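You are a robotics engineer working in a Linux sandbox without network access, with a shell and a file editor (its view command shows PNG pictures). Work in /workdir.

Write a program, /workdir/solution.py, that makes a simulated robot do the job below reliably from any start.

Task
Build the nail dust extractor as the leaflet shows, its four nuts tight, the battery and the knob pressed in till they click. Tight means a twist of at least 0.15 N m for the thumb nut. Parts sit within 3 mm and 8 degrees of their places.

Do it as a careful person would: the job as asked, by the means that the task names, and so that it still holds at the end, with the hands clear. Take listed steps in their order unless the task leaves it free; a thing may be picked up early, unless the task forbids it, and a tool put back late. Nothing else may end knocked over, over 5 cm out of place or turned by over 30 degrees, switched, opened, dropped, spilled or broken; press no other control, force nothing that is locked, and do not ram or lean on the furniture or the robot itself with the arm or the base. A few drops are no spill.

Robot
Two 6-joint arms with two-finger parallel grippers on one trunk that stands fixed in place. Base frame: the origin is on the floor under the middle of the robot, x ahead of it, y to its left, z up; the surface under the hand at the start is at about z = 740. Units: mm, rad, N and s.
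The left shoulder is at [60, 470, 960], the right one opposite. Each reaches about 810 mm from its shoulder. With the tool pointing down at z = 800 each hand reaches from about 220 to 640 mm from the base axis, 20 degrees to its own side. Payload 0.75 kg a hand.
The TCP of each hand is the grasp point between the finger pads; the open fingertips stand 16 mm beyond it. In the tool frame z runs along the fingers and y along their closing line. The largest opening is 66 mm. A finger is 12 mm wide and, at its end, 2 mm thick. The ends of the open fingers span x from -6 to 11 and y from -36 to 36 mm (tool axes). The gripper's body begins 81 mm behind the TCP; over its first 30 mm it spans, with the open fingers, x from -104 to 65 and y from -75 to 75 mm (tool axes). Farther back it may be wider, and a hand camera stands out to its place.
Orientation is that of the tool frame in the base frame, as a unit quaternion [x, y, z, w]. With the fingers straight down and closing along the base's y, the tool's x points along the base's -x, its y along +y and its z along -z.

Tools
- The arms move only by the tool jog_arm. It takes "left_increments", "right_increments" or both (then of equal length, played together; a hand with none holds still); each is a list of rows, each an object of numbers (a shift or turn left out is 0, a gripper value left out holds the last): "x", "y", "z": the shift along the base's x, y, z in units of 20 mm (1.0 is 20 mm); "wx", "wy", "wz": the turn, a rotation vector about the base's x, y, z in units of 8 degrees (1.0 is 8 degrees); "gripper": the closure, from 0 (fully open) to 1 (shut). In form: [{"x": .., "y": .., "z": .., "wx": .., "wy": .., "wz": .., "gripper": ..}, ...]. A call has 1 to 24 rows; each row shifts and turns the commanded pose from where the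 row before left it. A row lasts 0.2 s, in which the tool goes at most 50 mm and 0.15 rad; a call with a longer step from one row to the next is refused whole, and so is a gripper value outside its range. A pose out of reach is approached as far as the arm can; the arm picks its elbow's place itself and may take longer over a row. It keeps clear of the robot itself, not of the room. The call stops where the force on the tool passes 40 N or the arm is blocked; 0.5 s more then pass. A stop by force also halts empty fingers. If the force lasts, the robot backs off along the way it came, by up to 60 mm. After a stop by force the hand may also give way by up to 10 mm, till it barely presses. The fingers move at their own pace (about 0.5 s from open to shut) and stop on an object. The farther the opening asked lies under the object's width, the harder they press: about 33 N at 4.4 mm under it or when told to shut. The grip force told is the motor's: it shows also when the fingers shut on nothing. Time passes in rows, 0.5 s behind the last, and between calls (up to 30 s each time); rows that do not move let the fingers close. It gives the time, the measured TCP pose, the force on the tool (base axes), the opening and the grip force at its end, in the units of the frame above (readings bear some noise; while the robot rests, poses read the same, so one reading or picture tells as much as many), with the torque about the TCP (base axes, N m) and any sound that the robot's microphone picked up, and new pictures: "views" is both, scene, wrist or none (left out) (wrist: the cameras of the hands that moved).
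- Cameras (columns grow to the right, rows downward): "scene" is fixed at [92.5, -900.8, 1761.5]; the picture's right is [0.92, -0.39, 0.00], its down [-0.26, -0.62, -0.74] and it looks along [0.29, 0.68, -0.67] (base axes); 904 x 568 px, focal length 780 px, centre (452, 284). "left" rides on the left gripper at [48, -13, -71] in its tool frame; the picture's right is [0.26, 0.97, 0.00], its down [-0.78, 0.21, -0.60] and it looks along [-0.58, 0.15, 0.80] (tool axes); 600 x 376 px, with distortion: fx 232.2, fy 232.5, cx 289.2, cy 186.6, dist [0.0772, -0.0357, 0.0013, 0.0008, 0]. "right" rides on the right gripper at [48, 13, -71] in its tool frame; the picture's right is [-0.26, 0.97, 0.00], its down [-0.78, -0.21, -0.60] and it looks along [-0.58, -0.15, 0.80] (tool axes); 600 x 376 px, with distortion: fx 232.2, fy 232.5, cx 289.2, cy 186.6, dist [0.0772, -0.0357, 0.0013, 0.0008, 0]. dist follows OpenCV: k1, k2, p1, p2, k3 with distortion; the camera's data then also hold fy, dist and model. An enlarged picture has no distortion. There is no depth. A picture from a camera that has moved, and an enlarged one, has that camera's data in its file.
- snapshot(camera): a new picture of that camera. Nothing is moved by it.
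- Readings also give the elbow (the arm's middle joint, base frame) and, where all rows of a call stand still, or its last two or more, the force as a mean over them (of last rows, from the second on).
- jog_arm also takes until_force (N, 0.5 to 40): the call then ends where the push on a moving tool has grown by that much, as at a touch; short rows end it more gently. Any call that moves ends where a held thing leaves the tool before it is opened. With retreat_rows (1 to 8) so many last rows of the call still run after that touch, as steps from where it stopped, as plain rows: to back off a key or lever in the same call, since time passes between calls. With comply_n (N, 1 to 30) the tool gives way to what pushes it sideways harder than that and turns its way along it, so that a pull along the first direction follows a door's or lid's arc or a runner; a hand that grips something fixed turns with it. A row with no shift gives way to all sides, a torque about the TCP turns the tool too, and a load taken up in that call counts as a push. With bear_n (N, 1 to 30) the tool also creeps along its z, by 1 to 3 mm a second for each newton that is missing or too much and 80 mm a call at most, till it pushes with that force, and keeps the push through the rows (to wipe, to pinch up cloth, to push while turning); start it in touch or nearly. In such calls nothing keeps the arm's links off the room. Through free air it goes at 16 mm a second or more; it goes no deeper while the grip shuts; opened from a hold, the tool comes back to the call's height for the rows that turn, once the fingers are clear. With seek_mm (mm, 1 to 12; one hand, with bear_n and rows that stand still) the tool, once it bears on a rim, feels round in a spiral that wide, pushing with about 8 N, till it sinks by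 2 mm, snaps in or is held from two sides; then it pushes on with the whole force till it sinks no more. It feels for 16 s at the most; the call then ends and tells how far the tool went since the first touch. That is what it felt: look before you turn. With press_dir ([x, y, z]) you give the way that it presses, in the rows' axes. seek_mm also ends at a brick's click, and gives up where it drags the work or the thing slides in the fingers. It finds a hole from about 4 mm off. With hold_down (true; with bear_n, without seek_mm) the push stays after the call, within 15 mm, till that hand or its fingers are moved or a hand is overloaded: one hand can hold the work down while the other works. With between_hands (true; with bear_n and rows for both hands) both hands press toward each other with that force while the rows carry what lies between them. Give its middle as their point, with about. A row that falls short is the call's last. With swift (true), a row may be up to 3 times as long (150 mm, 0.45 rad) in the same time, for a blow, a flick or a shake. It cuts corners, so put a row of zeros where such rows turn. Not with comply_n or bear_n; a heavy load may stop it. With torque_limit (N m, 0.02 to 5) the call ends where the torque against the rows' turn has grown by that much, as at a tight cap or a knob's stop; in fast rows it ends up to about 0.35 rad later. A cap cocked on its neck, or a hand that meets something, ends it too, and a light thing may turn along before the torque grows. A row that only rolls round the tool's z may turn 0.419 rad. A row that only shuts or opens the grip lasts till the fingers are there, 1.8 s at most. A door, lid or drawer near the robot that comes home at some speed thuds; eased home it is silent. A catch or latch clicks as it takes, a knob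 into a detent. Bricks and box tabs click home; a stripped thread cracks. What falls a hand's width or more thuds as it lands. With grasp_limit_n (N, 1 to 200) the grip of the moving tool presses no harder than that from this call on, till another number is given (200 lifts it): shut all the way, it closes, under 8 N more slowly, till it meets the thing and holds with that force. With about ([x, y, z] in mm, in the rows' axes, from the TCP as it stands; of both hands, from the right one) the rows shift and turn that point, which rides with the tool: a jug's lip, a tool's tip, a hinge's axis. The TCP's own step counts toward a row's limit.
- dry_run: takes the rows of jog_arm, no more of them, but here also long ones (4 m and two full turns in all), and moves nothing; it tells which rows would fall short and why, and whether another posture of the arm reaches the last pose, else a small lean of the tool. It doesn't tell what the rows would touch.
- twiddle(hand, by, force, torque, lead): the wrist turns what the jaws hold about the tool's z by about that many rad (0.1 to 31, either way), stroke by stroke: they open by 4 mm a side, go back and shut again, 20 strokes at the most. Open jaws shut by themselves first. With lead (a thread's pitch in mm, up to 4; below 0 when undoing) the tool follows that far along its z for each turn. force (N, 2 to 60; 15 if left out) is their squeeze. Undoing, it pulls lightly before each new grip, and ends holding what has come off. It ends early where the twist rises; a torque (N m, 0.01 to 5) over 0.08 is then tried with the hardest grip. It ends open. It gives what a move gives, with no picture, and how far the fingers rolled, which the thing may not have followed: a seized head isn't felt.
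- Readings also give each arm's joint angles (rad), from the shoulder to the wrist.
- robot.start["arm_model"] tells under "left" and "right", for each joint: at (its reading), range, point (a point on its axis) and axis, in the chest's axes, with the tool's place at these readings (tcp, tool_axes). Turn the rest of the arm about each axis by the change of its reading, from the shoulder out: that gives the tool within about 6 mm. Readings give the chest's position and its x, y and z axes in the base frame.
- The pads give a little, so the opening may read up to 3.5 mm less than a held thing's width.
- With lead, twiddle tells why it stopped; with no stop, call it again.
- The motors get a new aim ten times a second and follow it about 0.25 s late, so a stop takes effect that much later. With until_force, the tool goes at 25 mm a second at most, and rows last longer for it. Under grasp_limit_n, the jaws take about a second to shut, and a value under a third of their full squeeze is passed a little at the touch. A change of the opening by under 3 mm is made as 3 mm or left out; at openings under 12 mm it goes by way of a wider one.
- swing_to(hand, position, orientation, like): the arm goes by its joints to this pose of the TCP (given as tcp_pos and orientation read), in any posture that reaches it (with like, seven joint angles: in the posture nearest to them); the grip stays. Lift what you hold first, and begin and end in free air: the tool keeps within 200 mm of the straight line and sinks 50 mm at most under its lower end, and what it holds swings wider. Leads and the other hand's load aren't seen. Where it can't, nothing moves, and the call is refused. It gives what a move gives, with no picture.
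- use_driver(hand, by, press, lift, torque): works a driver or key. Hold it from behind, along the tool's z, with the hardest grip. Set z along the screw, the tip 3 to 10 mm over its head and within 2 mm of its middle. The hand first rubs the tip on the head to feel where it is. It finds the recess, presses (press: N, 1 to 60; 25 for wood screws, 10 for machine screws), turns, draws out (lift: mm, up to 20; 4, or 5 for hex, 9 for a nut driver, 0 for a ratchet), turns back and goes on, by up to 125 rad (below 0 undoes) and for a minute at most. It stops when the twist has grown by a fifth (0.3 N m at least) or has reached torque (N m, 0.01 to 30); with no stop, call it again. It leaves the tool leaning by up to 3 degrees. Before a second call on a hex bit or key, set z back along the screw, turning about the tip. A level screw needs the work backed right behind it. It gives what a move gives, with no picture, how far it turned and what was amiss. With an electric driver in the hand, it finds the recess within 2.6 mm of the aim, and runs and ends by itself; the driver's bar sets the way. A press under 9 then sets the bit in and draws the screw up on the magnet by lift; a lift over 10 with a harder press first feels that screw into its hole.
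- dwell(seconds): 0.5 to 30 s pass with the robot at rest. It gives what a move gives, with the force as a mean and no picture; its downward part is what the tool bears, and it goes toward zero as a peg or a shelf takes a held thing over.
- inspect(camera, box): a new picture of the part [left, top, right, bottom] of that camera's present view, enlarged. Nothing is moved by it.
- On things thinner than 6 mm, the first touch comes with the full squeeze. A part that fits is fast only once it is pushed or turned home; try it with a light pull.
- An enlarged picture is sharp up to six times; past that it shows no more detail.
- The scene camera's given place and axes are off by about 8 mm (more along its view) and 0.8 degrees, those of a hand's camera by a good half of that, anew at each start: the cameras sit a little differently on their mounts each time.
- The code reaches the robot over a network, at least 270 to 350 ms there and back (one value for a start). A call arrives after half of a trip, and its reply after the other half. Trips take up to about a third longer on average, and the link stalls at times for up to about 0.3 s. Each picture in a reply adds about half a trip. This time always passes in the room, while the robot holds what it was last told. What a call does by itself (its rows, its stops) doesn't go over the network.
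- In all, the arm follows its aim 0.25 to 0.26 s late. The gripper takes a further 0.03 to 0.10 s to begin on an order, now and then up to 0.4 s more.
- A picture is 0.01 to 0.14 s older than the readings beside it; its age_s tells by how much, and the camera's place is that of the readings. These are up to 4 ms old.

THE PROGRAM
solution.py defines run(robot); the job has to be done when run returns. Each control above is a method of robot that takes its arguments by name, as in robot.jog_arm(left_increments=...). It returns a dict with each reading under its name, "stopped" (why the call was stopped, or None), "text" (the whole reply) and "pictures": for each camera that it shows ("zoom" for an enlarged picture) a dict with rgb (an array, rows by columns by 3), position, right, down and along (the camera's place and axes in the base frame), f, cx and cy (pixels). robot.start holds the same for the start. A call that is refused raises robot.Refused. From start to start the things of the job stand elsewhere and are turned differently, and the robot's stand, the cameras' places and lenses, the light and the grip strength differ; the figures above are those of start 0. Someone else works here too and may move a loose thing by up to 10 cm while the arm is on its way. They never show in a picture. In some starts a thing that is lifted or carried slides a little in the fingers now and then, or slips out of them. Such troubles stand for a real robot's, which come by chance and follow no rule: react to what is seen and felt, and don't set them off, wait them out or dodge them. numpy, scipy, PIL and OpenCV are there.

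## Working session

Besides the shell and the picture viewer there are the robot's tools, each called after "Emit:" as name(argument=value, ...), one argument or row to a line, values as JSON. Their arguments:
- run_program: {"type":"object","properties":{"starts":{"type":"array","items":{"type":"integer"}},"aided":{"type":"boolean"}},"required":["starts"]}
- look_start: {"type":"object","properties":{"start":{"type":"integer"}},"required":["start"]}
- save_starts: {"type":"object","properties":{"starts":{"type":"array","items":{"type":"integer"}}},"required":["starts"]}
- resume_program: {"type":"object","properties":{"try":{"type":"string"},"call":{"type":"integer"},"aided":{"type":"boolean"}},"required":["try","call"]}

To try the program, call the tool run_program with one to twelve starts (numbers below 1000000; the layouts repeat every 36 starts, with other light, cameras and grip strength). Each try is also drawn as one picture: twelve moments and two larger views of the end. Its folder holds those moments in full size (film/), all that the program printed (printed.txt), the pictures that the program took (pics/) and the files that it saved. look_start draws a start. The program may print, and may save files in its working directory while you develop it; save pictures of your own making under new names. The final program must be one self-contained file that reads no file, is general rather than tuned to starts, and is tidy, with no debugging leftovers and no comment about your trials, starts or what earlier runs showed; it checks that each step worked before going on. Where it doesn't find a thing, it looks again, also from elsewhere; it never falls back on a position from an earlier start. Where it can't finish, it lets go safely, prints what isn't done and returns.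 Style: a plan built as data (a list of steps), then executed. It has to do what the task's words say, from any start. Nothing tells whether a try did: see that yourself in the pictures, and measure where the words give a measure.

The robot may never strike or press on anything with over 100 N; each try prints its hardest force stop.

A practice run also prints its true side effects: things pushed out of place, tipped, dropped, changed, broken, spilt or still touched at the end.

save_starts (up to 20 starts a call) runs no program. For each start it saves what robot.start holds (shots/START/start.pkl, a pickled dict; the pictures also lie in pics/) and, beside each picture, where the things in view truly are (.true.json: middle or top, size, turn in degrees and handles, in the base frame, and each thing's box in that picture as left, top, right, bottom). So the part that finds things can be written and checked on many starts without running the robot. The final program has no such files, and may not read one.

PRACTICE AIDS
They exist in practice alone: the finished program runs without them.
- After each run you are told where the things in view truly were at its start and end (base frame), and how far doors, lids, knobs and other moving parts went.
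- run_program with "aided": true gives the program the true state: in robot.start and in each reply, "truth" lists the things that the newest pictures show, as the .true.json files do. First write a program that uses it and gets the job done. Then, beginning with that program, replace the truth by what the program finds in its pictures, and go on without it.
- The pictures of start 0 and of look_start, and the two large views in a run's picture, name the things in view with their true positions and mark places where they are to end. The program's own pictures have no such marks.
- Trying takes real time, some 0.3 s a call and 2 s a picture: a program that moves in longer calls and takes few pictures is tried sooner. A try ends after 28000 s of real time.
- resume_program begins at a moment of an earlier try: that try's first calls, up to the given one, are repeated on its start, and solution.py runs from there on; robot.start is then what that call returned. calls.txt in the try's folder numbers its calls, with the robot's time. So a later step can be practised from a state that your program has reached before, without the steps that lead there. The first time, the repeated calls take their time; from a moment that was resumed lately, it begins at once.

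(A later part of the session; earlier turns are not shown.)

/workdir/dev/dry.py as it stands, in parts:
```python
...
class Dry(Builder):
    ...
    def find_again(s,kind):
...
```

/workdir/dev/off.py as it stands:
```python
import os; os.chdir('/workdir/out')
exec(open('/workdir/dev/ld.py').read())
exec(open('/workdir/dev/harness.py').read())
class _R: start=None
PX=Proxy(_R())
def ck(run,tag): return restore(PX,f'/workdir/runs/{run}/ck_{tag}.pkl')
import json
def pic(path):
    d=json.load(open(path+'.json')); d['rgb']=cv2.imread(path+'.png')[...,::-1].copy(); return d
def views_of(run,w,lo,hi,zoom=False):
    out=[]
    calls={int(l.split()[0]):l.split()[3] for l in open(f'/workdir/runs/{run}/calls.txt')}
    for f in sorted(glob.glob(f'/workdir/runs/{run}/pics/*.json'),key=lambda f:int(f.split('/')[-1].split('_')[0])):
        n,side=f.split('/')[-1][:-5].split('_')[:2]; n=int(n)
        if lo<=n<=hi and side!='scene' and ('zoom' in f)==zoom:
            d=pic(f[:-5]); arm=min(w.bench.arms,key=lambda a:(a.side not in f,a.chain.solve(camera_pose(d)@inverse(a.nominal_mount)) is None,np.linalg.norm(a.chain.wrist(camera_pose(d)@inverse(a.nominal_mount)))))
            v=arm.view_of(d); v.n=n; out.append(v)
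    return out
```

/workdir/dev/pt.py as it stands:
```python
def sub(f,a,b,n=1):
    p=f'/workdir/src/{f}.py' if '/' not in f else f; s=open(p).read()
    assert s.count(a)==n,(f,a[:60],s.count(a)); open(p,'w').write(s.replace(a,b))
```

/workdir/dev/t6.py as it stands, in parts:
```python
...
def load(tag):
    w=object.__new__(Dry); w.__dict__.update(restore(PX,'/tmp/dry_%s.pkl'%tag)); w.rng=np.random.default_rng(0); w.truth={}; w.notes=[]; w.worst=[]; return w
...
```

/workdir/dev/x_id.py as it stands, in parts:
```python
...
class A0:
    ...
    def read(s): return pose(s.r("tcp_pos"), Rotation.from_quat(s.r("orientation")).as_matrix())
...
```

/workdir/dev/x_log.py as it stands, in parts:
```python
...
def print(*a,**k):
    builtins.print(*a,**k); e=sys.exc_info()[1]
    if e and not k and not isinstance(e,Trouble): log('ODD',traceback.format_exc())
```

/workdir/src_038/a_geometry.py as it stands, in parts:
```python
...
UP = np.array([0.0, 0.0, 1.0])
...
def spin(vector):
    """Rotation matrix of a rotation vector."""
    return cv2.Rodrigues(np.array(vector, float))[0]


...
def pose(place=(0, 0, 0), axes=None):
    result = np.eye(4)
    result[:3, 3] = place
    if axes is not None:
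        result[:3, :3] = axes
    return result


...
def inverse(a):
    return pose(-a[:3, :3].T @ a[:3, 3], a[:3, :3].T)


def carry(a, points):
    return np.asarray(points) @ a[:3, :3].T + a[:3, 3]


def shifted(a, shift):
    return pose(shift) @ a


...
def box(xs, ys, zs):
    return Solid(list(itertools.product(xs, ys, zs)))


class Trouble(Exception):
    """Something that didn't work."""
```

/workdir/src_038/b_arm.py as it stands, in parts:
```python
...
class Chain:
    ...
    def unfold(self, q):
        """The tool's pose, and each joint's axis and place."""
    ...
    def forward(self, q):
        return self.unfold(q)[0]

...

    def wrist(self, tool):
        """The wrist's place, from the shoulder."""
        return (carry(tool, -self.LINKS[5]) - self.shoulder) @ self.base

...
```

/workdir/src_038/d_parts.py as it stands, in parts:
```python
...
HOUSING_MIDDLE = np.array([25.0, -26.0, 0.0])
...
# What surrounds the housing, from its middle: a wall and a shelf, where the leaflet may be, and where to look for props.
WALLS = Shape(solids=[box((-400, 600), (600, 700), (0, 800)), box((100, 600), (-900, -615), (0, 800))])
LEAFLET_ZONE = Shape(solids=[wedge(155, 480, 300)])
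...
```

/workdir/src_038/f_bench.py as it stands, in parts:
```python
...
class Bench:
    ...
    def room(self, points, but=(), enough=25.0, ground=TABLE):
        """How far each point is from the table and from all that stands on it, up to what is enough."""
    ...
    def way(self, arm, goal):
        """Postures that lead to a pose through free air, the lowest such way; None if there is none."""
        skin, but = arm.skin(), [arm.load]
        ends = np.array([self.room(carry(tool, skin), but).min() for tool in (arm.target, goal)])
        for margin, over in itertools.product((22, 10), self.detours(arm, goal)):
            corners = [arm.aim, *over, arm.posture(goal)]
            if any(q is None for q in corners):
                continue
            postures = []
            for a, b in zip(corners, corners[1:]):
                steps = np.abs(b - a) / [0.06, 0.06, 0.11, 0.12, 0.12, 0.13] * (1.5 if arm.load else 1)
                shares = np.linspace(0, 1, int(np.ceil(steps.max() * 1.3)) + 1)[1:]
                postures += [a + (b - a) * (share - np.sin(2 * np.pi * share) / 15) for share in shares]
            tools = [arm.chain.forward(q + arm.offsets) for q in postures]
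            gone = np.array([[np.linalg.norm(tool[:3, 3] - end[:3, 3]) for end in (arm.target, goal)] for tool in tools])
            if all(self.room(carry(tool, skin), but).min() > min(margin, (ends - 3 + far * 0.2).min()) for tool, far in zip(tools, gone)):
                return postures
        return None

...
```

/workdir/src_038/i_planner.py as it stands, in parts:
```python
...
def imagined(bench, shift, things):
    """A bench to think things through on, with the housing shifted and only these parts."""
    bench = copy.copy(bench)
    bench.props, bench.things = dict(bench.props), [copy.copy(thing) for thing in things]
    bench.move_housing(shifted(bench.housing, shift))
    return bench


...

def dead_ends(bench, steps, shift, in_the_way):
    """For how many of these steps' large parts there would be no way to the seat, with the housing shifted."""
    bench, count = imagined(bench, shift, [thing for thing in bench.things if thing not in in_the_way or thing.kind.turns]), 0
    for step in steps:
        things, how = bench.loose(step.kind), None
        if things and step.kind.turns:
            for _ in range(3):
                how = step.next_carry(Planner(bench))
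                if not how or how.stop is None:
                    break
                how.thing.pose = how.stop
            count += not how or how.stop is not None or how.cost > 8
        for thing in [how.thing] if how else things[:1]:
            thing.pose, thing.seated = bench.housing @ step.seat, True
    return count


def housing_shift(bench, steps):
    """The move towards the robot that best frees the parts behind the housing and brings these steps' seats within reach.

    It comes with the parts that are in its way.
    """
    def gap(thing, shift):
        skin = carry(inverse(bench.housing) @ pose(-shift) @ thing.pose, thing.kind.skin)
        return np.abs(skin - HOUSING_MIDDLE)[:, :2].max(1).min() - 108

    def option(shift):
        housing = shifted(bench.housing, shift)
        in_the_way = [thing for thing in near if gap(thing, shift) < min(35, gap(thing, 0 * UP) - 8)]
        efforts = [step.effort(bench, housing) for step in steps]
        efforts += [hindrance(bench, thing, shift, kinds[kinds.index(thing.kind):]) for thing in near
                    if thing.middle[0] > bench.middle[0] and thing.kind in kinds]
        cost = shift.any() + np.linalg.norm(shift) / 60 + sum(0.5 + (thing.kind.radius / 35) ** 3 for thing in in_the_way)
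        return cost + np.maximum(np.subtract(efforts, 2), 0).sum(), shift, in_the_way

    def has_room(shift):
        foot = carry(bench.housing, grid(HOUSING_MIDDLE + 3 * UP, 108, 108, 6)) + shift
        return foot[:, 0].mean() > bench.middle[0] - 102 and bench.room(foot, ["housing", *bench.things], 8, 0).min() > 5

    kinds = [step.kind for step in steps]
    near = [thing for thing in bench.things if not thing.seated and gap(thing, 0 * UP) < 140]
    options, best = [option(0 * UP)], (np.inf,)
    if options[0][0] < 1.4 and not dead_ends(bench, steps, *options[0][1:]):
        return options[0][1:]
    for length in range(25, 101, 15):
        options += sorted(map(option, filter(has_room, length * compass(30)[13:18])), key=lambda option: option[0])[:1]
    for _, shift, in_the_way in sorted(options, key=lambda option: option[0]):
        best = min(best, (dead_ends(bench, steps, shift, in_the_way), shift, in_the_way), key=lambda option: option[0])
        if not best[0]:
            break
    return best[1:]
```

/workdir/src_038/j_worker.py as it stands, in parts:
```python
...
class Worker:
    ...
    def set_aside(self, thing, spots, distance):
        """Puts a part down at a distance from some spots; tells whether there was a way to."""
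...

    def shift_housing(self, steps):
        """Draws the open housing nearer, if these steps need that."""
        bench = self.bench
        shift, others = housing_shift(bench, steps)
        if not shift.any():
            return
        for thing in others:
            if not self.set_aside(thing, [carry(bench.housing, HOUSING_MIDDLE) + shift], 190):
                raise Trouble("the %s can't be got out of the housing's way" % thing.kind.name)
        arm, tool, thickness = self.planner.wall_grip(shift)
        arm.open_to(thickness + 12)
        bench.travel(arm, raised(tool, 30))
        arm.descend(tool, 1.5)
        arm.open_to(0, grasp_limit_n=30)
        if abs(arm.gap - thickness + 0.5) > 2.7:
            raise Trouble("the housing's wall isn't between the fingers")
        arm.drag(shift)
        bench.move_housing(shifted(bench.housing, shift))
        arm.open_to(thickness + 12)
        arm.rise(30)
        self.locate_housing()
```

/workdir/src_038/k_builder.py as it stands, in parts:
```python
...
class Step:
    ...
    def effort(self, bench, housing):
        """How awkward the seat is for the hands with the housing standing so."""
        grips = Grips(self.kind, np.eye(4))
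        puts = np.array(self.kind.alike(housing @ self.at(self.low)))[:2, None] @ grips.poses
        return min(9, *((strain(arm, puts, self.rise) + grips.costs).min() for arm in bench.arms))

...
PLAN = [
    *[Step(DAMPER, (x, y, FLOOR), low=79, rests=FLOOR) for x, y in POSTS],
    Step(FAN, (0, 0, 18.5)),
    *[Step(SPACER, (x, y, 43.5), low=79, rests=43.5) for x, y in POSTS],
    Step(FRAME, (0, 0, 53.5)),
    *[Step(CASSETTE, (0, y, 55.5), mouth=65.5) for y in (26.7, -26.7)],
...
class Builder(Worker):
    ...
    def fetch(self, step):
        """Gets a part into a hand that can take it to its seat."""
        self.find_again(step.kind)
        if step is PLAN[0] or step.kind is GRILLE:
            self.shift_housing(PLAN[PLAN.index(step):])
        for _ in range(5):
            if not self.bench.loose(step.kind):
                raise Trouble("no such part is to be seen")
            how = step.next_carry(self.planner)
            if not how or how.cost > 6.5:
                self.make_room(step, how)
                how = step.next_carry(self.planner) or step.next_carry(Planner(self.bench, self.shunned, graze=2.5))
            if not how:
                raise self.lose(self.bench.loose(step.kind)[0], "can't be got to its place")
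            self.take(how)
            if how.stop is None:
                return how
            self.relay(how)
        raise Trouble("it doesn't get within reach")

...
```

```bash
cd /workdir && cat > dev/t9.py <<'E'
exec(open('/workdir/dev/off.py').read())
w=ck('038_start170','00'); b=w.bench; print(b.middle)
R=pickle.load(open('/workdir/runs/038_start170/rec.pkl','rb'))
print(R[0])
a=b.arms[0]
def links(a,q):
    tool,axes,places=a.chain.unfold(q); return places[2],places[3],tool[:3,3]
np.set_printoptions(precision=2)
rows=[(i,r) for i,r in enumerate(R) if r[0]=='left']
for i,r in rows[:60]:
    e,wr,t=links(a,r[2])
    print(i,r[2],e.round(),wr.round(),t.round(), 'cmd',np.array(r[1])[:3])
E
python dev/t9.py; cat dev/harness.py | head -80
```

```text
[522.   12.4 740. ]
('right', array([ 0.2, -0.3,  2. ,  0. ,  1.4,  0.2]), array([ 0.2, -0.3,  2. ,  0. ,  1.4,  0.2]), array([ 8.1,  2.6,  3.8, -0.1,  0.2, -0. ]), array([-1. , -1. ,  1. ,  0.7, -1. , -1. ]), array([ 0.2, -0.3,  2. ,  0. ,  1.4,  0.2]))
1 [-0.91  0.4   1.09 -0.    1.67 -0.91] [ 165.  336. 1214.] [ 349.  100. 1241.] [ 348.  101. 1041.] cmd [-0.9   0.35  1.09]
2 [-0.54  0.87  0.68 -0.48  1.45 -0.35] [ 289.  332. 1108.] [ 546.  178. 1115.] [524.  84. 940.] cmd [-0.54  0.85  0.69]
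3 [-1.16  0.62  1.35  0.8   0.98 -1.6 ] [ 150.  265. 1168.] [ 261.   13. 1049.] [393.  10. 899.] cmd [-1.16  0.58  1.36]
4 [-1.24  0.87  0.9   0.79  1.36 -1.68] [ 146.  216. 1107.] [ 241.  -62. 1048.] [377. -30. 905.] cmd [-1.24  0.87  0.88]
5 [-0.95  0.66  1.09  0.31  1.06 -1.94] [ 194.  281. 1159.] [ 364.   41. 1104.] [445.  18. 923.] cmd [-0.95  0.61  1.1 ]
6 [-0.74  0.62  1.2  -0.14  0.91 -1.81] [ 224.  319. 1170.] [ 438.  123. 1095.] [482.  52. 914.] cmd [-0.74  0.57  1.21]
7 [-0.62  0.29  1.9  -0.89  0.38  1.21] [ 176.  388. 1231.] [ 376.  246. 1057.] [444. 127. 912.] cmd [-0.61  0.25  1.9 ]
8 [-0.79  0.64  1.14 -0.01  0.97  1.92] [ 220.  309. 1164.] [ 427.  101. 1102.] [480.  46. 917.] cmd [-0.79  0.64  1.13]
9 [-0.9   0.66  1.13  0.25  0.98  1.67] [ 204.  289. 1160.] [ 385.   59. 1094.] [463.  28. 912.] cmd [-0.91  0.66  1.12]
10 [-0.51  0.8   0.93 -0.57  1.24  1.42] [ 284.  344. 1126.] [ 542.  199. 1079.] [526.  91. 912.] cmd [-0.51  0.79  0.92]
11 [-0.18 -0.31  2.01  0.    1.45 -0.18] [  27.  476. 1264.] [ 319.  423. 1223.] [ 317.  424. 1024.] cmd [-0.18 -0.33  2.01]
28 [-0.66  0.06  1.78  0.    1.31 -0.49] [ 120.  423. 1256.] [ 350.  247. 1178.] [349. 248. 978.] cmd [-0.66  0.06  1.76]
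29 [-0.43  0.22  1.52  0.21  1.24 -0.91] [ 173.  418. 1239.] [ 442.  296. 1188.] [487. 319. 995.] cmd [-0.43  0.22  1.51]
30 [ 0.04  0.51  1.09  0.04  1.49 -0.64] [ 258.  477. 1192.] [ 558.  488. 1182.] [567. 496. 983.] cmd [0.04 0.51 1.08]
31 [-0.32  0.2   1.7  -0.    1.25 -0.41] [ 172.  432. 1242.] [ 441.  342. 1144.] [439. 343. 945.] cmd [-0.32  0.17  1.7 ]
32 [-0.08  0.68  0.91  0.26  1.25 -0.72] [ 294.  451. 1156.] [ 593.  427. 1151.] [656. 472. 966.] cmd [-0.08  0.67  0.89]
33 [-0.99  0.51  1.12 -0.1   1.63 -0.77] [ 168.  304. 1193.] [ 332.   53. 1175.] [302.  62. 978.] cmd [-0.99  0.46  1.13]
34 [-0.51  0.69  0.77 -0.02  1.57  0.11] [ 267.  354. 1152.] [ 527.  207. 1183.] [543. 195. 985.] cmd [-0.51  0.69  0.76]
35 [-0.63  0.81  0.67  0.15  1.38 -0.49] [ 269.  319. 1124.] [ 511.  144. 1151.] [574. 136. 961.] cmd [-0.63  0.8   0.67]
36 [-0.19 -0.31  2.01  0.    1.45 -0.19] [  27.  476. 1264.] [ 319.  420. 1224.] [ 318.  421. 1025.] cmd [-0.19 -0.33  2.01]
43 [-0.44  0.57  0.93  0.02  1.75  0.17] [ 252.  380. 1180.] [ 523.  253. 1201.] [ 505.  265. 1002.] cmd [-0.44  0.57  0.92]
44 [ 0.02  0.82  0.67 -0.33  1.44  0.98] [ 320.  474. 1121.] [ 618.  479. 1147.] [661. 416. 962.] cmd [0.02 0.8  0.67]
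45 [-0.43  0.25  1.55 -0.11  1.49 -0.65] [ 179.  416. 1236.] [ 445.  294. 1168.] [410. 287. 972.] cmd [-0.43  0.21  1.55]
46 [-0.19 -0.3   2.01  0.    1.45 -0.19] [  28.  476. 1264.] [ 320.  419. 1224.] [ 318.  420. 1024.] cmd [-0.19 -0.33  2.01]
51 [-0.45  0.66  0.83 -0.04  1.71 -0.76] [ 268.  370. 1161.] [ 537.  241. 1186.] [524. 238. 987.] cmd [-0.45  0.65  0.82]
52 [-0.17  0.74  0.74  0.01  1.68 -1.53] [ 303.  429. 1141.] [ 597.  379. 1169.] [595. 383. 969.] cmd [-0.16  0.73  0.73]
53 [-0.19 -0.3   2.01 -0.    1.44 -0.18] [  27.  476. 1264.] [ 319.  421. 1223.] [ 317.  420. 1023.] cmd [-0.19 -0.33  2.01]
59 [-0.09  0.35  1.44  0.26  1.2  -1.04] [ 218.  456. 1221.] [ 510.  430. 1154.] [544. 475. 963.] cmd [-0.08  0.35  1.43]
60 [-0.01  0.23  1.43 -0.01  1.5  -0.73] [ 186.  468. 1238.] [ 485.  465. 1211.] [ 481.  462. 1012.] cmd [-0.01  0.19  1.42]
61 [-0.79 -0.66  2.27  0.17  1.4  -0.75] [ -38.  568. 1233.] [ 174.  355. 1223.] [ 217.  359. 1029.] cmd [-0.79 -0.7   2.27]
62 [-0.42 -0.19  2.09  0.24  1.   -0.8 ] [  62.  469. 1266.] [ 321.  354. 1166.] [381. 372. 977.] cmd [-0.4  -0.18  2.09]
63 [-0.06  0.15  1.59  0.04  1.21 -0.18] [ 165.  464. 1247.] [ 459.  447. 1194.] [496. 451. 998.] cmd [-0.06  0.15  1.58]
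64 [-0.15  0.24  1.49 -0.07  1.76 -0.2 ] [ 187.  451. 1237.] [ 480.  408. 1192.] [ 411.  405. 1005.] cmd [-0.15  0.24  1.47]
65 [-0.95  0.61  1.02 -0.01  1.54 -0.92] [ 188.  289. 1171.] [ 361.   45. 1153.] [357.  48. 954.] cmd [-0.96  0.61  1.01]
66 [-0.19 -0.3   2.    0.    1.45 -0.19] [  29.  476. 1264.] [ 321.  419. 1224.] [ 317.  420. 1024.] cmd [-0.19 -0.33  2.01]
75 [-0.17  0.75  0.71  0.19  1.49 -0.76] [ 305.  429. 1137.] [ 599.  380. 1170.] [641. 410. 977.] cmd [-0.16  0.75  0.7 ]
76 [-0.83  0.74  0.73  0.34  1.54 -1.19] [ 227.  289. 1140.] [ 430.   69. 1169.] [496.  97. 982.] cmd [-0.83  0.7   0.73]
77 [-0.42  0.49  1.14  0.02  1.26 -0.08] [ 237.  392. 1197.] [ 511.  271. 1179.] [558. 254. 985.] cmd [-0.41  0.44  1.15]
78 [-0.62  0.71  0.83  0.01  1.22 -0.03] [ 256.  330. 1148.] [ 500.  156. 1157.] [563. 114. 973.] cmd [-0.62  0.71  0.82]
79 [-0.87  0.55  0.96 -0.    1.64  0.64] [ 193.  311. 1184.] [ 386.   81. 1202.] [ 384.   82. 1002.] cmd [-0.88  0.5   0.96]
80 [-0.19 -0.3   2.01  0.    1.45 -0.19] [  28.  476. 1264.] [ 320.  419. 1223.] [ 316.  420. 1024.] cmd [-0.19 -0.33  2.01]
83 [-0.03  0.83  0.68  0.11  1.31 -0.34] [ 322.  462. 1118.] [ 621.  454. 1135.] [685. 473. 947.] cmd [-0.03  0.83  0.66]
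84 [-0.05  0.69  0.79 -0.02  2.01 -0.06] [ 297.  458. 1152.] [ 596.  442. 1179.] [527. 442. 992.] cmd [-0.06  0.65  0.77]
85 [-0.19 -0.3   2.01  0.    1.45 -0.19] [  28.  476. 1264.] [ 320.  421. 1223.] [ 317.  422. 1023.] cmd [-0.19 -0.33  2.01]
93 [-0.65 -0.29  2.21  0.01  1.2  -0.28] [  38.  487. 1264.] [ 262.  317. 1160.] [266. 318. 961.] cmd [-0.65 -0.28  2.21]
94 [-0.73  0.13  1.87  0.19  0.93 -0.67] [ 132.  406. 1250.] [ 336.  224. 1126.] [387. 218. 933.] cmd [-0.73  0.13  1.86]
95 [-0.29  0.52  1.15  0.15  1.21 -0.52] [ 253.  413. 1190.] [ 539.  329. 1161.] [597. 341. 970.] cmd [-0.28  0.52  1.13]
96 [-0.35  0.88  0.72  0.18  1.05 -0.36] [ 313.  377. 1104.] [ 594.  273. 1094.] [692. 270. 920.] cmd [-0.36  0.88  0.7 ]
97 [-0.61  0.75  0.87  0.    0.99 -0.01] [ 262.  327. 1139.] [ 507.  155. 1125.] [591.  97. 953.] cmd [-0.62  0.7   0.86]
98 [-0.19 -0.3   2.   -0.    1.45 -0.19] [  29.  476. 1264.] [ 321.  419. 1224.] [ 319.  419. 1024.] cmd [-0.19 -0.33  2.01]
106 [ 0.04  0.89  0.7   0.05  1.12 -0.11] [ 330.  481. 1104.] [ 629.  493. 1101.] [715. 506. 921.] cmd [0.04 0.88 0.68]
107 [-0.17  0.83  0.72 -0.35  1.71 -1.31] [ 318.  427. 1119.] [ 613.  377. 1126.] [580. 315. 940.] cmd [-0.17  0.78  0.71]
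108 [-0.19 -0.3   2.01  0.    1.45 -0.18] [  29.  476. 1264.] [ 321.  420. 1223.] [ 317.  421. 1024.] cmd [-0.19 -0.33  2.01]
111 [-0.34  0.77  0.77 -0.39  1.38  1.05] [ 297.  385. 1133.] [ 579.  284. 1143.] [595. 199. 963.] cmd [-0.34  0.76  0.76]
112 [ 0.    0.12  1.66 -0.15  1.28  1.02] [ 156.  470. 1250.] [ 449.  472. 1188.] [467. 443. 991.] cmd [0.01 0.09 1.65]
113 [-0.19 -0.3   2.01  0.    1.44 -0.19] [  27.  476. 1264.] [ 319.  420. 1223.] [ 318.  420. 1024.] cmd [-0.19 -0.33  2.01]
123 [-0.12  0.3   1.4   0.01  1.31 -0.03] [ 204.  453. 1229.] [ 499.  417. 1190.] [525. 415. 992.] cmd [-0.12  0.29  1.39]
124 [ 0.06  0.66  0.79 -0.15  1.71  1.66] [ 291.  485. 1159.] [ 588.  504. 1194.] [585. 474. 997.] cmd [0.06 0.66 0.77]
125 [-0.18 -0.31  2.01 -0.    1.44 -0.18] [  27.  476. 1264.] [ 319.  422. 1223.] [ 317.  422. 1023.] cmd [-0.19 -0.33  2.01]
133 [-0.43  0.45  1.16  0.01  1.4  -0.03] [ 227.  393. 1204.] [ 499.  267. 1193.] [525. 257. 995.] cmd [-0.43  0.44  1.15]
import pickle,time,os,traceback
np.set_printoptions(suppress=True,precision=1,linewidth=220)
LOG=open('log.txt','w')
def log(*a): print(*a,file=LOG,flush=True)
DEG=np.array([1,1,1,57.3,57.3,57.3])
def keep(v,gap=66): return dict(rgb=v.rgb,pose=v.pose,f=v.focal,c=v.centre,lens=v.lens,tool=v.tool,gap=gap)
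class Proxy:
    def __init__(s,r): s._r=r; s.start=r.start; s.Refused=getattr(r,'Refused',None); s.n=0; s.last=r.start
    def __getattr__(s,name):
        f=getattr(s._r,name)
        def call(**k):
            s.n+=1; r=f(**k); s.last=r
            if r.get('stopped'): log('   STOP',s.n,name,r['stopped'])
            odd=[l for l in r['text'].split('\n') if l and not l.startswith(('left','right','time','chest'))]
            if odd and name not in('snapshot','inspect'): log('   TEXT',s.n,odd)
            return r
        return call
SHAPES=dict(robot=ROBOT_DECK,housing=HOUSING,walls=WALLS,zone=LEAFLET_ZONE,**{n:p[0] for n,p in PROPS.items()})
def plain(o,memo):
    if isinstance(o,Proxy): return ('@robot',)
    if isinstance(o,Step): return ('@step',PLAN.index(o))
    if isinstance(o,Kind): return ('@kind',o.name)
    if isinstance(o,(list,tuple)): return type(o)(plain(x,memo) for x in o)
    if isinstance(o,dict): return {plain(k,memo):plain(x,memo) for k,x in o.items()}
    if isinstance(o,Shape): return ('@shape',[n for n,x in SHAPES.items() if x is o][0])
    if type(o).__name__ in globals() and hasattr(o,'__dict__'):
        if id(o) in memo: return ('@ref',id(o))
        memo[id(o)]=o; return ('@obj',id(o),type(o).__name__,plain(o.__dict__,memo))
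    return o
def unplain(o,memo,robot):
    if isinstance(o,tuple) and o and isinstance(o[0],str) and o[0][:1]=='@':
        if o[0]=='@robot': return robot
        if o[0]=='@step': return PLAN[o[1]]
        if o[0]=='@kind': return [k for k in KIT if k.name==o[1]][0]
        if o[0]=='@shape': return SHAPES[o[1]]
        if o[0]=='@mat': return None
        if o[0]=='@ref': return memo[o[1]]
        x=object.__new__(globals()[o[2]]); memo[o[1]]=x; x.__dict__.update(unplain(o[3],memo,robot)); return x
    if isinstance(o,(list,tuple)): return type(o)(unplain(x,memo,robot) for x in o)
    if isinstance(o,dict): return {unplain(k,memo,robot):unplain(x,memo,robot) for k,x in o.items()}
    return o
def checkpoint(P,w,tag):
    pickle.dump((P.n,plain(w,{})),open(f'ck_{tag}.pkl','wb')); log(f'CK {tag} call {P.n} t {max(a.reply["time"] for a in w.bench.arms)}')
def restore(P,path):
    P.n,d=pickle.load(open(path,'rb')); return unplain(d,{},P)
def overlay(v,shape,P,name,text=''):
    im=v.rgb[...,::-1].copy()
    for p in edge_pixels(v,shape,P)[1]: cv2.circle(im,(int(p[0]*16),int(p[1]*16)),12,(0,0,255),-1,cv2.LINE_AA,4)
    cv2.putText(im,text,(3,14),0,.5,(0,255,255),1); cv2.imwrite(name+'.jpg',im)

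def run(robot):
    global PX
    PX=Proxy(robot)
    try: main(PX)
    except Exception: log(traceback.format_exc()); print(traceback.format_exc()[-300:])
    pickle.dump(REC,open('rec.pkl','wb'))
def peek(arm,pts,shapes=(),name='p'):
    v=arm.zoom(pts); im=v.rgb[...,::-1].copy()
    for shape,P in shapes:
        for p in edge_pixels(v,shape,P)[1]: cv2.circle(im,(int(p[0]*16),int(p[1]*16)),12,(0,0,255),-1,cv2.LINE_AA,4)
    cv2.imwrite('f_%04d%s.jpg'%(PX.n,name),im); return v
_refit=refit; TRACE=[0]; REC=[]
def refit(views,kind,guess,doubt,blurs=Fit.NEAR):
    f=_refit(views,kind,guess,doubt,blurs)
    if TRACE[0]:
        log('   fit',kind.name,'q%.2f'%f.quality,f.count,twist_between(guess,f.pose,guess[:3,3])*DEG); overlay(views[0],kind.shape,f.pose,'f_%04d'%PX.n,kind.name)
    return f
_play=Arm.play
def play(self,*a,**k):
    _play(self,*a,**k)
    REC.append((self.side,self.chain.solve(self.command),self.angles,np.r_[self.reading('ft_force'),self.reading('ft_torque')],self.way.copy(),self.aim))
    if TRACE[0]>1: log('     ',PX.n,'z%.1f'%self.target[2,3],'err',self.error*DEG,'F',np.array(self.reading('ft_force')),'gap',self.gap)
Arm.play=play
```

```bash
cd /workdir && ls runs/038_start170/ runs/038_start170/film | head -60
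```

```text
runs/038_start170/:
calls.txt
ck_00.pkl
ck_01.pkl
ck_02.pkl
ck_03.pkl
ck_04.pkl
ck_05.pkl
ck_06.pkl
ck_07.pkl
ck_08.pkl
ck_18.pkl
ck_19.pkl
ck_20.pkl
f_0342.jpg
f_0367.jpg
f_0369.jpg
f_0374.jpg
f_0380.jpg
f_0406.jpg
f_0408.jpg
f_0427.jpg
f_0429.jpg
f_0454.jpg
f_0465.jpg
f_0468.jpg
f_0481.jpg
f_0485.jpg
f_0488.jpg
f_0498.jpg
f_0501.jpg
f_0514.jpg
f_0518.jpg
f_0521.jpg
f_0530.jpg
f_0533.jpg
f_0546.jpg
f_0550.jpg
f_0554.jpg
f_0563.jpg
f_0567.jpg
f_0582.jpg
f_0586.jpg
f_0591.jpg
f_0600.jpg
f_0603.jpg
f_0634.jpg
f_0638.jpg
f_0641.jpg
f_0650.jpg
f_0653.jpg
f_0669.jpg
f_0673.jpg
f_0677.jpg
f_0686.jpg
f_0689.jpg
f_0707.jpg
f_0710.jpg
f_0728.jpg
f_0732.jpg
```

```bash
cd /workdir && grep -v '  fit\|TEXT\|  dip\|  turn\|anchor\|   down\|   gap\|   load' runs/038_start170/log.txt | cut -c1-220 | sed -n 20,175p
```

```text
 EX 326 [388.7 465.5 752. ] ['spacer'] ('spacer', array([389.5, 470.8, 736.7]), 'tilt 0')
 EX 331 [341.5 -66.8 752. ] ['spacer'] ('spacer', array([343.6, -66.2, 741.5]), 'tilt 0')
 EX 335 [338.4 196.6 752. ] ['spacer'] ('spacer', array([331.9, 205.4, 739.3]), 'tilt 0')
 EX 339 [376.5 -57.1 752. ] ['spacer'] ('spacer', array([379.2, -60.6, 740.5]), 'tilt 0')
CK 00 call 339 t 818.5
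housing [497.2  38.7 739.1] -0.6149914004367213 props 5 things 20
STEP 0 the damper at 52, 52 call 339 real 692 cpu 89
 TAKE nut [349.1 -19.1 738.9] tilt 0 left lean 0->0 cost 0.0  [372.  212.4 740. ] call 339
 TROUBLE the nut  call 365
 EX 369 [372.3 212.5 747.3] ['nut'] ('nut', array([371.4, 213.6, 747.5]), 'tilt 0')
 TAKE spacer [343.6 -66.2 741.5] tilt 0 right lean 0->0 cost 0.1  [ 572.  -337.6  748. ] call 369
 TROUBLE the spacer isn't where it was call 374
 RECOVER call 374
 TAKE spacer [379.2 -60.6 740.5] tilt 0 right lean 0->0 cost 0.0  [ 422.  -212.6  748. ] call 377
 TROUBLE the spacer  call 404
 EX 408 [ 421.5 -212.3  755.4] ['spacer'] ('spacer', array([ 421.9, -211.5,  748. ]), 'tilt 0')
 SEARCH 408 ['spacer'] 150
 EX 429 [391.2  11.8 752. ] ['spacer'] ('spacer', array([388.8,  18.4, 737.8]), 'tilt 0')
 POKE left lean 0
 PULL [-53.8  11.4   0. ] gap 3.8 call 440
   MOVE_HOUSING q0.28 [-53.8  11.4   0.    0.    0.    0. ]
   MOVE_HOUSING q0.36 [-0.   2.1 -0.4 -0.1  0.1  2.4]
 TAKE damper [449.  478.8 737.2] tilt 0 left lean 0->0 cost 0.1  True call 451
   housing q0.56 197 [-0.9  1.5  0.3 -0.1  0.   0.2]
   insert True over -3.0 err [-0.8 -0.3 -2.5 -0.1  0.8  0.1] push 0.8 call 481
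   sighted q0.65 53 [-0.1 -0.2 -0.2 -0.3 -0.3  0. ] call 485
CK 01 call 485 t 1133.4
STEP 1 the damper at 52, -52 call 485 real 1073 cpu 224
 TAKE damper [448.4 214.8 747.7] tilt 0 left lean 20->20 cost 1.1  True call 485
   housing q0.52 243 [ 0.9  0.6 -0.  -0.   0.   0.2]
   insert True over -4.0 err [ 0.1 -0.4 -0.3  0.1  0.4  0.1] push 0.4 call 514
   sighted q0.76 49 [ 0.2  0.4 -0.3 -0.4 -0.  -0. ] call 518
CK 02 call 518 t 1183.6
STEP 2 the damper at -52, 52 call 518 real 1096 cpu 225
 TAKE damper [316.6 346.8 737.2] tilt 0 left lean 5->5 cost 0.1  True call 518
   housing q0.49 315 [-0.1  0.1 -0.2 -0.1  0.  -0.3]
   insert True over -3.0 err [-0.1  0.2 -0.2  0.4  0.2  0.1] push 1.4 call 546
   sighted q0.81 50 [-0.6 -0.7 -0.6  0.  -0.1  0. ] call 550
CK 03 call 550 t 1232.7
STEP 3 the damper at -52, -52 call 550 real 1116 cpu 226
 TAKE damper [322.3 450.8 738. ] tilt 0 left lean 5->5 cost 0.6  True call 550
   housing q0.59 307 [ 1.1 -0.6 -0.3 -0.1  0.1 -0. ]
   insert True over -4.4 err [-0.3 -0.5  1.5  0.4  0.4  0.1] push -1.6 call 582
   sighted q0.86 42 [-0.1  0.  -0.1 -0.1  0.   0. ] call 586
CK 04 call 586 t 1294.1
STEP 4 the fan at 0, 0 call 586 real 1142 cpu 227
 TAKE fan [592.9 412.  744.3] tilt 0 left lean 0->0 cost 0.1  True call 588
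   housing q0.38 28 [0. 0. 0. 0. 0. 0.]
   insert True over 0.1 err [-0.5  0.3 -9.8  0.3  0.4  0. ] push 8.2 call 634
   sighted q0.92 306 [ 0.2 -0.2  0.2 -0.3  0.1 -0. ] call 638
CK 05 call 638 t 1371.2
STEP 5 the spacer at 52, 52 call 638 real 1198 cpu 229
 TAKE spacer [331.9 205.4 739.3] tilt 0 left lean 0->0 cost 0.1  True call 638
   housing q0.50 148 [-1.1  1.1  0.1 -0.1  0.   0.1]
   insert True over -2.6 err [-0.7  0.1 -0.4  0.3  0.1  0.2] push 0.9 call 669
   sighted q0.77 49 [ 0.4  0.7 -0.2 -0.   0.  -0. ] call 673
CK 06 call 673 t 1424.2
STEP 6 the spacer at 52, -52 call 673 real 1231 cpu 232
 TAKE spacer [389.5 470.8 736.7] tilt 0 left lean 20->20 cost 1.2  True call 673
   housing q0.58 231 [ 1.1  0.7  0.  -0.   0.   0.1]
   insert False over -7.4 err [ 0.  -0.   4.7  0.5  0.1 -0.1] push -1.1 call 707
   housing q0.58 233 [ 1.   1.1 -0.2 -0.   0.1  0.1]
   insert True over -2.8 err [-0.7  0.8 -0.8  0.7  0.5  0.1] push 0.9 call 728
   sighted q0.89 66 [ 0.2 -0.1  0.5 -0.1 -0.   0. ] call 732
CK 07 call 732 t 1508.5
STEP 7 the spacer at -52, 52 call 732 real 1284 cpu 235
 TAKE spacer [ 421.9 -211.5  748. ] tilt 0 right lean 25->25 cost 1.7  True call 732
   housing q0.56 152 [ 0.4  1.  -0.9 -0.   0.  -0.1]
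   insert True over -2.6 err [-0.4 -0.2 -0.8 -0.2  0.3  0.1] push 0.7 call 764
   sighted q0.78 39 [-0.4  0.4  0.1  0.1  0.1 -0. ] call 768
CK 08 call 768 t 1567.8
STEP 8 the spacer at -52, -52 call 768 real 1321 cpu 238
 TROUBLE the spacer can't be got out of the housing's way call 768
 RECOVER call 768
   MOVE_HOUSING q0.63 [ 0.2  0.7 -0.8 -0.1  0.  -0.2]
 TROUBLE the spacer can't be got out of the housing's way call 771
 RECOVER call 771
 TROUBLE the spacer can't be got out of the housing's way call 774
 RECOVER call 774
 TROUBLE the spacer can't be got out of the housing's way call 777
 RECOVER call 777
 TROUBLE the spacer can't be got out of the housing's way call 780
 RECOVER call 780
 TROUBLE the spacer can't be got out of the housing's way call 783
 RECOVER call 783
 TROUBLE the spacer can't be got out of the housing's way call 786
 RECOVER call 786
 TROUBLE the spacer can't be got out of the housing's way call 789
 RECOVER call 789
 TROUBLE the spacer can't be got out of the housing's way call 792
 RECOVER call 792
 TROUBLE the spacer can't be got out of the housing's way call 795
 RECOVER call 795
 TROUBLE the spacer can't be got out of the housing's way call 798
 RECOVER call 798
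 TROUBLE the spacer can't be got out of the housing's way call 801
 TROUBLE the spacer at -52, -52 failed 12 times call 801
Traceback (most recent call last):
  File "solution.py", line 2599, in main
    try: do_steps(P,w,part)
         ~~~~~~~~^^^^^^^^^^
  File "solution.py", line 2573, in do_steps
    w.do(PLAN[i]); del w.bench.real; checkpoint(P,w,'%02d'%(i+1))
    ~~~~^^^^^^^^^
  File "solution.py", line 2268, in do
    self.persist(step, lambda: self.complete(step), lambda: self.recover(step))
    ~~~~~~~~~~~~^^^^^^^^^^^^^^^^^^^^^^^^^^^^^^^^^^^^^^^^^^^^^^^^^^^^^^^^^^^^^^^
  File "solution.py", line 2260, in persist
    raise Trouble("%s failed %d times" % (name, self.TRIES))
<run_path>.Trouble: the spacer at -52, -52 failed 12 times

STEP 17 the knob at -42, -108 call 802 real 1763 cpu 511
 TAKE knob [ 324.3 -309.4  739.4] tilt 0 right lean 0->0 cost 0.3  True call 802
   housing q0.60 275 [ 0.5  0.  -0.1 -0.  -0.  -0.1]
   wiggle 2 z 814.4 err [-0.5 -0.1 -4.9 -0.2  0.6 -0.1] push 6.6
   insert True over -0.6 err [-1.  -0.1 -6.3 -0.3  0.6  0. ] push 6.9 call 833
   sighted q0.78 131 [-0.1  0.5 -0.7 -0.4  0.3 -0. ] call 837
 POKE right lean 0
   bear 6 err [-0.4 -0.3 -0.6 -0.5  0.6 -0.1] z 819.3 F [ 2.1  3.2 11.7]
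   bear 0 err [-0.   0.1 -0.7 -0.4  0.5 -0.1] z 819.3 F [-6.4 -8.   3.8]
CK 18 call 858 t 1979.1
STEP 18 the battery at 60, -108 call 858 real 1818 cpu 512
 TAKE battery [ 498.  -335.5  749.1] tilt 0 right lean 15->15 cost 1.2  True call 858
   housing q0.67 169 [ 1.   0.8  0.1 -0.  -0.   0.2]
   wiggle 2 z 834.4 err [-2.  -0.3 -9.2 -0.3  0.7 -0. ] push 8.6
   insert True over -2.8 err [-0.3  0.1 -1.4  0.1  0.7 -0.2] push -1.2 call 888
   sighted q0.90 144 [ 0.1 -0.1 -1.6  0.2 -0.1  0.1] call 892
 POKE right lean 15
   bear 6 err [-1.7  0.5  0.1 -0.6  0.5  0.2] z 827.5 F [-1.6 -2.1  8.6]
   bear 6.0 err [-1.2  0.5  2.2 -0.4  0.4  0.1] z 825.3 F [-7.7 -7.1  8.2]
   bear 6.0 err [-1.   0.5  0.5 -0.4  0.3  0.3] z 824.8 F [-0.9 -2.3  8.9]
   bear 8.5 err [-1.2  0.6  2.5 -0.5  0.4  0.2] z 822.3 F [ 4.4  5.1 11.2]
   bear 8.5 err [-1.8  0.3  2.  -0.7  0.6  0.2] z 820.3 F [ 3.8  3.9 10.4]
   bear 0 err [-1.9  0.1  0.2 -0.6  0.7  0.2] z 820.1 F [-7.7 -8.2  4.9]
CK 19 call 922 t 2074.1
STEP 19 the wrist rest at 105, 0 call 922 real 1880 cpu 514
 TAKE wrist rest [ 397.7 -337.8  747.9] tilt 0 right lean 50->50 cost 9.7  True call 925
   housing q0.62 127 [-0.1 -0.4 -0.1 -0.1 -0.1  0.1]
 TROUBLE the way is out of the right arm's reach call 959
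 RECOVER call 959
 TROUBLE the wrist rest  call 976
   NOT SIGHTED q0.00 65 [-0.   0.  -0.1 -0.  -0.   0.1] call 980
 EX 986 [ 399.3 -337.9  754.1] ['wrist rest'] ('wrist rest', array([ 397.3, -338. ,  747.8]), 'tilt 0')
 TAKE wrist rest [ 397.3 -338.   747.8] tilt 0 right lean 50->50 cost 9.8  True call 986
   housing q0.57 137 [-0.1  0.8 -0.  -0.1 -0.1  0.4]
 TROUBLE the way is out of the right arm's reach call 1021
 RECOVER call 1021
 TROUBLE the wrist rest  call 1041
   NOT SIGHTED q0.01 65 [ 0.  -0.1 -0.5 -0.1  0.  -0. ] call 1046
 EX 1052 [ 398.4 -341.3  752.4] ['wrist rest'] ('wrist rest', array([ 396.7, -340.1,  747.8]), 'tilt 0')
 TAKE wrist rest [ 396.7 -340.1  747.8] tilt 0 right lean 50->50 cost 11.2  True call 1052
   housing q0.63 128 [-0.   0.   0.  -0.1 -0.1  0.2]
 TROUBLE the way is out of the right arm's reach call 1076
 RECOVER call 1076
 TROUBLE the wrist rest  call 1093
   NOT SIGHTED q0.01 65 [-0.2  0.1  0.1  0.  -0.   0.1] call 1097
```

```bash
cd /workdir && cp -r src src_038b && cat > /tmp/p1.py <<'E'
exec(open('/workdir/dev/pt.py').read())
sub('b_arm','''    def wrist(self, tool):
''','''    def crank(self, q):
        """The place of the upper arm's corner, which swings out backwards as the hand is drawn in."""
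        return self.shoulder + self.base @ spin([0, 0, q[0]]) @ spin([0, q[1], 0]) @ (self.LINKS[1] * UP)

    def wrist(self, tool):
''')
sub('d_parts','box((-400, 600), (600, 700), (0, 800))','box((-900, 600), (600, 700), (0, 800))')
sub('f_bench','''            tools = [arm.chain.forward(q + arm.offsets) for q in postures]
''','''            crank_room = self.room(np.array([arm.chain.crank(q + arm.offsets) for q in [arm.aim, *postures]]), enough=45)
            if crank_room.min() < crank_room[0] - 3:
                continue
            tools = [arm.chain.forward(q + arm.offsets) for q in postures]
''')
sub('i_planner','''def dead_ends(bench, steps, shift, in_the_way):
    """For how many of these steps' large parts there would be no way to the seat, with the housing shifted."""
    bench, count = imagined(bench, shift, [thing for thing in bench.things if thing not in in_the_way or thing.kind.turns]), 0
''','''def housing_gap(bench, thing, shift=0 * UP):
    """How far a part would be from the housing if that were shifted."""
    skin = carry(inverse(bench.housing) @ pose(-shift) @ thing.pose, thing.kind.skin)
    return np.abs(skin - HOUSING_MIDDLE)[:, :2].max(1).min() - 108


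def in_the_way(bench, shift):
    return [thing for thing in bench.things
            if not thing.seated and housing_gap(bench, thing, shift) < min(35, housing_gap(bench, thing) - 8)]


def dead_ends(bench, steps, shift):
    """For how many of these steps' large parts there would be no way to the seat, with the housing shifted."""
    gone = [thing for thing in in_the_way(bench, shift) if not thing.kind.turns]
    bench, count = imagined(bench, shift, [thing for thing in bench.things if thing not in gone]), 0
''')
sub('i_planner','''    """The move towards the robot that best frees the parts behind the housing and brings these steps' seats within reach.

    It comes with the parts that are in its way.
    """
    def gap(thing, shift):
        skin = carry(inverse(bench.housing) @ pose(-shift) @ thing.pose, thing.kind.skin)
        return np.abs(skin - HOUSING_MIDDLE)[:, :2].max(1).min() - 108

    def option(shift):
        housing = shifted(bench.housing, shift)
        in_the_way = [thing for thing in near if gap(thing, shift) < min(35, gap(thing, 0 * UP) - 8)]
        efforts = [step.effort(bench, housing) for step in steps]
''','''    """The move towards the robot that best frees the parts behind the housing and brings these steps' seats within reach."""
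    def option(shift):
        efforts = [step.effort(bench, shifted(bench.housing, shift)) for step in steps]
''')
sub('i_planner','''        cost = shift.any() + np.linalg.norm(shift) / 60 + sum(0.5 + (thing.kind.radius / 35) ** 3 for thing in in_the_way)
        return cost + np.maximum(np.subtract(efforts, 2), 0).sum(), shift, in_the_way
''','''        clearing = sum(0.5 + (thing.kind.radius / 35) ** 3 for thing in in_the_way(bench, shift))
        return shift.any() + np.linalg.norm(shift) / 60 + clearing + np.maximum(np.subtract(efforts, 2), 0).sum(), shift
''')
sub('i_planner','''    near = [thing for thing in bench.things if not thing.seated and gap(thing, 0 * UP) < 140]
    options, best = [option(0 * UP)], (np.inf,)
    if options[0][0] < 1.4 and not dead_ends(bench, steps, *options[0][1:]):
        return options[0][1:]
''','''    near = [thing for thing in bench.things if not thing.seated and housing_gap(bench, thing) < 140]
    options, best = [option(0 * UP)], (np.inf,)
    if options[0][0] < 1.4 and not dead_ends(bench, steps, 0 * UP):
        return 0 * UP
''')
sub('i_planner','''    for _, shift, in_the_way in sorted(options, key=lambda option: option[0]):
        best = min(best, (dead_ends(bench, steps, shift, in_the_way), shift, in_the_way), key=lambda option: option[0])
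        if not best[0]:
            break
    return best[1:]''','''    for _, shift in sorted(options, key=lambda option: option[0]):
        best = min(best, (dead_ends(bench, steps, shift), shift), key=lambda option: option[0])
        if not best[0]:
            break
    return best[1]''')
sub('j_worker','''    def shift_housing(self, steps):
        """Draws the open housing nearer, if these steps need that."""
        bench = self.bench
        shift, others = housing_shift(bench, steps)
        if not shift.any():
            return
        for thing in others:
            if not self.set_aside(thing, [carry(bench.housing, HOUSING_MIDDLE) + shift], 190):
                raise Trouble("the %s can't be got out of the housing's way" % thing.kind.name)
''','''    def clear_way(self, shift):
        """Sets aside what lies in the way of a shift of the housing; tells whether that way is then free."""
        for _ in range(10):
            others = in_the_way(self.bench, shift)
            if not any(self.set_aside(thing, [carry(self.bench.housing, HOUSING_MIDDLE) + shift], 190) for thing in others):
                return not others
        return False

    def shift_housing(self, steps):
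        """Draws the open housing nearer, if these steps need that."""
        bench, shift = self.bench, housing_shift(self.bench, steps)
        if not shift.any() or not self.clear_way(shift):
            return
''')
sub('k_builder','''        self.find_again(step.kind)
        if step is PLAN[0]''','''        for kind in dict.fromkeys([*self.lost, step.kind]):
            self.find_again(kind)
        if step is PLAN[0]''')
E
python /tmp/p1.py; cat dev/dry.py; cat dev/t6.py; cat out/worlds.txt
```

```text
# planning-only simulation of the whole job on recorded worlds, with perfect perception; usage: dry.py seed tag world...
exec(open('/workdir/dev/off.py').read())
import time,sys
Arm.play=_play
Arm.angles=property(lambda s:s.aim)
Arm.gap=property(lambda s:getattr(s,'_gap',66.))
Arm.push=property(lambda s:-3.5)
Arm.send=lambda s,c,**k:None
Arm.anchor=lambda s:setattr(s,'adrift',False)
Arm.reading=lambda s,n:0
def _open(s,gap,**k): s._gap=getattr(s,'_width',0) if gap==0 else gap
Arm.open_to=_open
def lean_of(T): return np.degrees(np.arccos(-T[2,2].clip(-1,1)))
class Dry(Builder):
    TRIES=3
    def persist(s,name,action,recovery):
        for k in range(s.TRIES):
            try:
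                if k: recovery()
                return action()
            except Exception as e:
                s.notes.append('!%s: %s'%(name,str(e)+' @'+'>'.join(f.name for f in traceback.extract_tb(e.__traceback__)[2:]) if isinstance(e,Trouble) else traceback.format_exc()))
        raise Trouble('FAILED %s'%name)
    def check_place(s,arm,thing): pass
    def check_load(s,arm): s.check_hold(arm); return .8
    def housing_from(s,arm): return s.bench.housing
    def sighted(s,arm,thing,place): return place
    def locate_housing(s):
        b=s.bench; arm,tool=b.vantage(carry(b.housing,HOUSING_MIDDLE+95*UP),250,[]); b.travel(arm,tool)
    def find_again(s,kind):
        t=s.lost.pop(kind,None)
        if t and s.finder.missing(kind):
            b=s.bench; t.pose=s.truth.get(t,t.pose); spot=np.r_[t.middle[:2],t.middle[2]-t.kind.extent(t.pose[2,:3])/2+7]
            try:
                arm,tool=b.vantage(spot,165+1.9*kind.radius); b.travel(arm,tool); eye=arm.camera(tool)[:3,3]
                _,tool=b.vantage(t.middle,165+1.9*kind.radius,[eye],[arm]); b.travel(arm,tool)
            except Trouble as e: s.notes.append('!find %s: %s'%(kind.name,e))
            b.things.append(t)
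    def take(s,how):
        how.arm._width=how.width; s.truth[how.thing]=how.thing.pose
        s.worst.append((round(float(how.cost),1),how.thing.kind.name,how.arm.side[0],round(lean_of(how.goal@how.grip)),'' if how.stop is None else 'stop'))
        if os.environ.get('V'): print(s.worst[-1],how.thing.middle.round(),how.stop is None or how.stop[:3,3].round(),flush=True)
        Builder.take(s,how)
    def relay(s,how):
        s.set_down(how.arm,how.goal,how.goal@how.grip); j=s.rng.normal(0,1.5,3)*[1,1,0]
        s.truth[how.thing]=nudged(how.stop,np.r_[j,0,0,s.rng.normal(0,.03)],how.stop[:3,3]); s.lose(how.thing); s.find_again(how.thing.kind); return how.thing
    def insert(s,arm,place,depth,c):
        tool=place@inverse(arm.grip); arm.descend(raised(tool,depth+2.5),.6); arm.sink(tool[2,3]-2,4,6); return True
    def shift_housing(s,steps):
        h=s.bench.housing; wg=Planner.wall_grip
        def g(p,shift):
            r=wg(p,shift); r[0]._width=r[2]-.5; return r
        Planner.wall_grip=g
        try: Builder.shift_housing(s,steps)
        finally: Planner.wall_grip=wg
        if s.bench.housing is not h: s.notes.append('shift %s'%(s.bench.housing-h)[:2,3].round())
    def tighten(s,step,nut):
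        arm,grips=s.planner.stroke(nut); arm.open_to(36); s.bench.travel(arm,raised(pose(nut.pose[:3,3])@grips[0],12))
        for dz in (0,-5.5): arm.follow([raised(pose(nut.pose[:3,3])@g,dz) for g in grips])
        nut.pose=raised(nut.pose,-5); nut.fast=True; arm.rise(30)
    def press(s,step,thing):
        top,stroke=carry(thing.pose,2*thing.kind.middle),(s.bench.housing@step.seat)[2,3]-thing.pose[2,3]
        arm,tool=s.planner.fingertips_at(top,[heading(top-a.chain.shoulder) for a in s.bench.arms],0,stroke*UP,[thing])
        arm._width=0; arm.open_to(0); s.bench.travel(arm,raised(tool,30)); arm.descend(raised(tool,stroke)); thing.pose=raised(thing.pose,stroke); thing.fast=True; arm.rise(30)
def meddle(b,rng):
    loose=[t for t in b.things if not t.seated and t.kind is not GRILLE]; t=loose[rng.integers(len(loose))]
    for _ in range(60):
        p=nudged(t.pose,np.r_[rng.uniform(20,100)*compass(36)[rng.integers(36)][:2],0,0,0,rng.normal(0,.4)],t.middle)
        if not is_level(p): return
        m=carry(p,t.kind.middle); p=raised(p,b.support(m,0)-(m[2]-t.kind.extent(p[2,:3])/2))
        pts=carry(p,t.kind.skin)
        if b.room(pts+1.5*UP,[t],ground=0).min()>1 and b.room(pts,[t,*MATS],ground=0).min()>6 and pts[:,0].min()>b.middle[0]-200 and abs(m[1]-b.middle[1])<540 and min(np.linalg.norm((m-a.chain.shoulder)[:2]) for a in b.arms)<690:
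            t.pose=p; return '%s>%s'%(t.kind.name,m[:2].round())
def sim(run,seed):
    w=ck(run,'00'); w.__class__=Dry; b=w.bench; rng=w.rng=np.random.default_rng([seed,int(run.split("start")[1])] if seed>1 else seed); w.notes=[]; w.worst=[]; w.truth={}; t0=time.process_time()
    if seed:
        for a in b.arms: a.offsets=rng.uniform(-1,1,6)*[.02,.03,.04,.07,.07,.07]
        j=rng.normal(0,4,3)*[1,1,0]
        for t in b.things: t.pose=shifted(t.pose,j)
        b.props={k:(v[0],v[1] if k=='robot' else shifted(v[1],j)) for k,v in b.props.items()}; b.middle=b.middle+j
        w.notes+=[meddle(b,rng) for _ in range(2)]
    res='ok'
    try:
        for i,step in enumerate(PLAN):
            if seed and rng.random()<.1 and i<19: w.notes.append(meddle(b,rng))
            pickle.dump((0,plain({k:v for k,v in vars(w).items() if k not in('rng','truth')},{})),open('/tmp/dry_%s_%d.pkl'%(run,seed),'wb'))
            w.do(step)
        for a in b.arms: b.park(a)
        os.remove('/tmp/dry_%s_%d.pkl'%(run,seed))
    except Trouble as e: res=str(e)
    return '%s seed %d L%d %s %.0fs carries %d worst %s | %s'%(run,seed,int(run.split('start')[1])%36,res,time.process_time()-t0,len(w.worst),sorted(w.worst)[-2:],' ; '.join(filter(None,w.notes)))
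if __name__=='__main__':
    for run in sys.argv[3:]:
        try: line=sim(run,int(sys.argv[1]))
        except Exception: line=run+' CRASH '+traceback.format_exc()[-400:]
        print(line,file=open('/workdir/out/dry_%s.txt'%sys.argv[2],'a'),flush=True)
exec(open('/workdir/dev/dry.py').read().split("if __name__")[0])
def load(tag):
    w=object.__new__(Dry); w.__dict__.update(restore(PX,'/tmp/dry_%s.pkl'%tag)); w.rng=np.random.default_rng(0); w.truth={}; w.notes=[]; w.worst=[]; return w
def show(tag,how): print('  ',tag,how and (how.thing.kind.name,how.arm.side,round(how.cost,1),'lean %.0f->%.0f'%(lean_of(how.thing.pose@how.grip),lean_of(how.goal@how.grip)),how.stop is None or (how.stop[:3,3].round(),round(tilt_of(how.stop),2))))
037_start108 035_start37 037_start110 037_start111 037_start112 035_start41 037_start114 037_start115 037_start116 037_start117 037_start118 037_start119 035_start48 035_start49 033_start14 035_start51 033_start16 035_start53 033_start18 035_start55 033_start20 037_start129 033_start22 035_start59 034_start24 035_start61 034_start27 037_start136 034_start29 034_start30 034_start31 035_start68 034_start33 035_start70 034_start35
```

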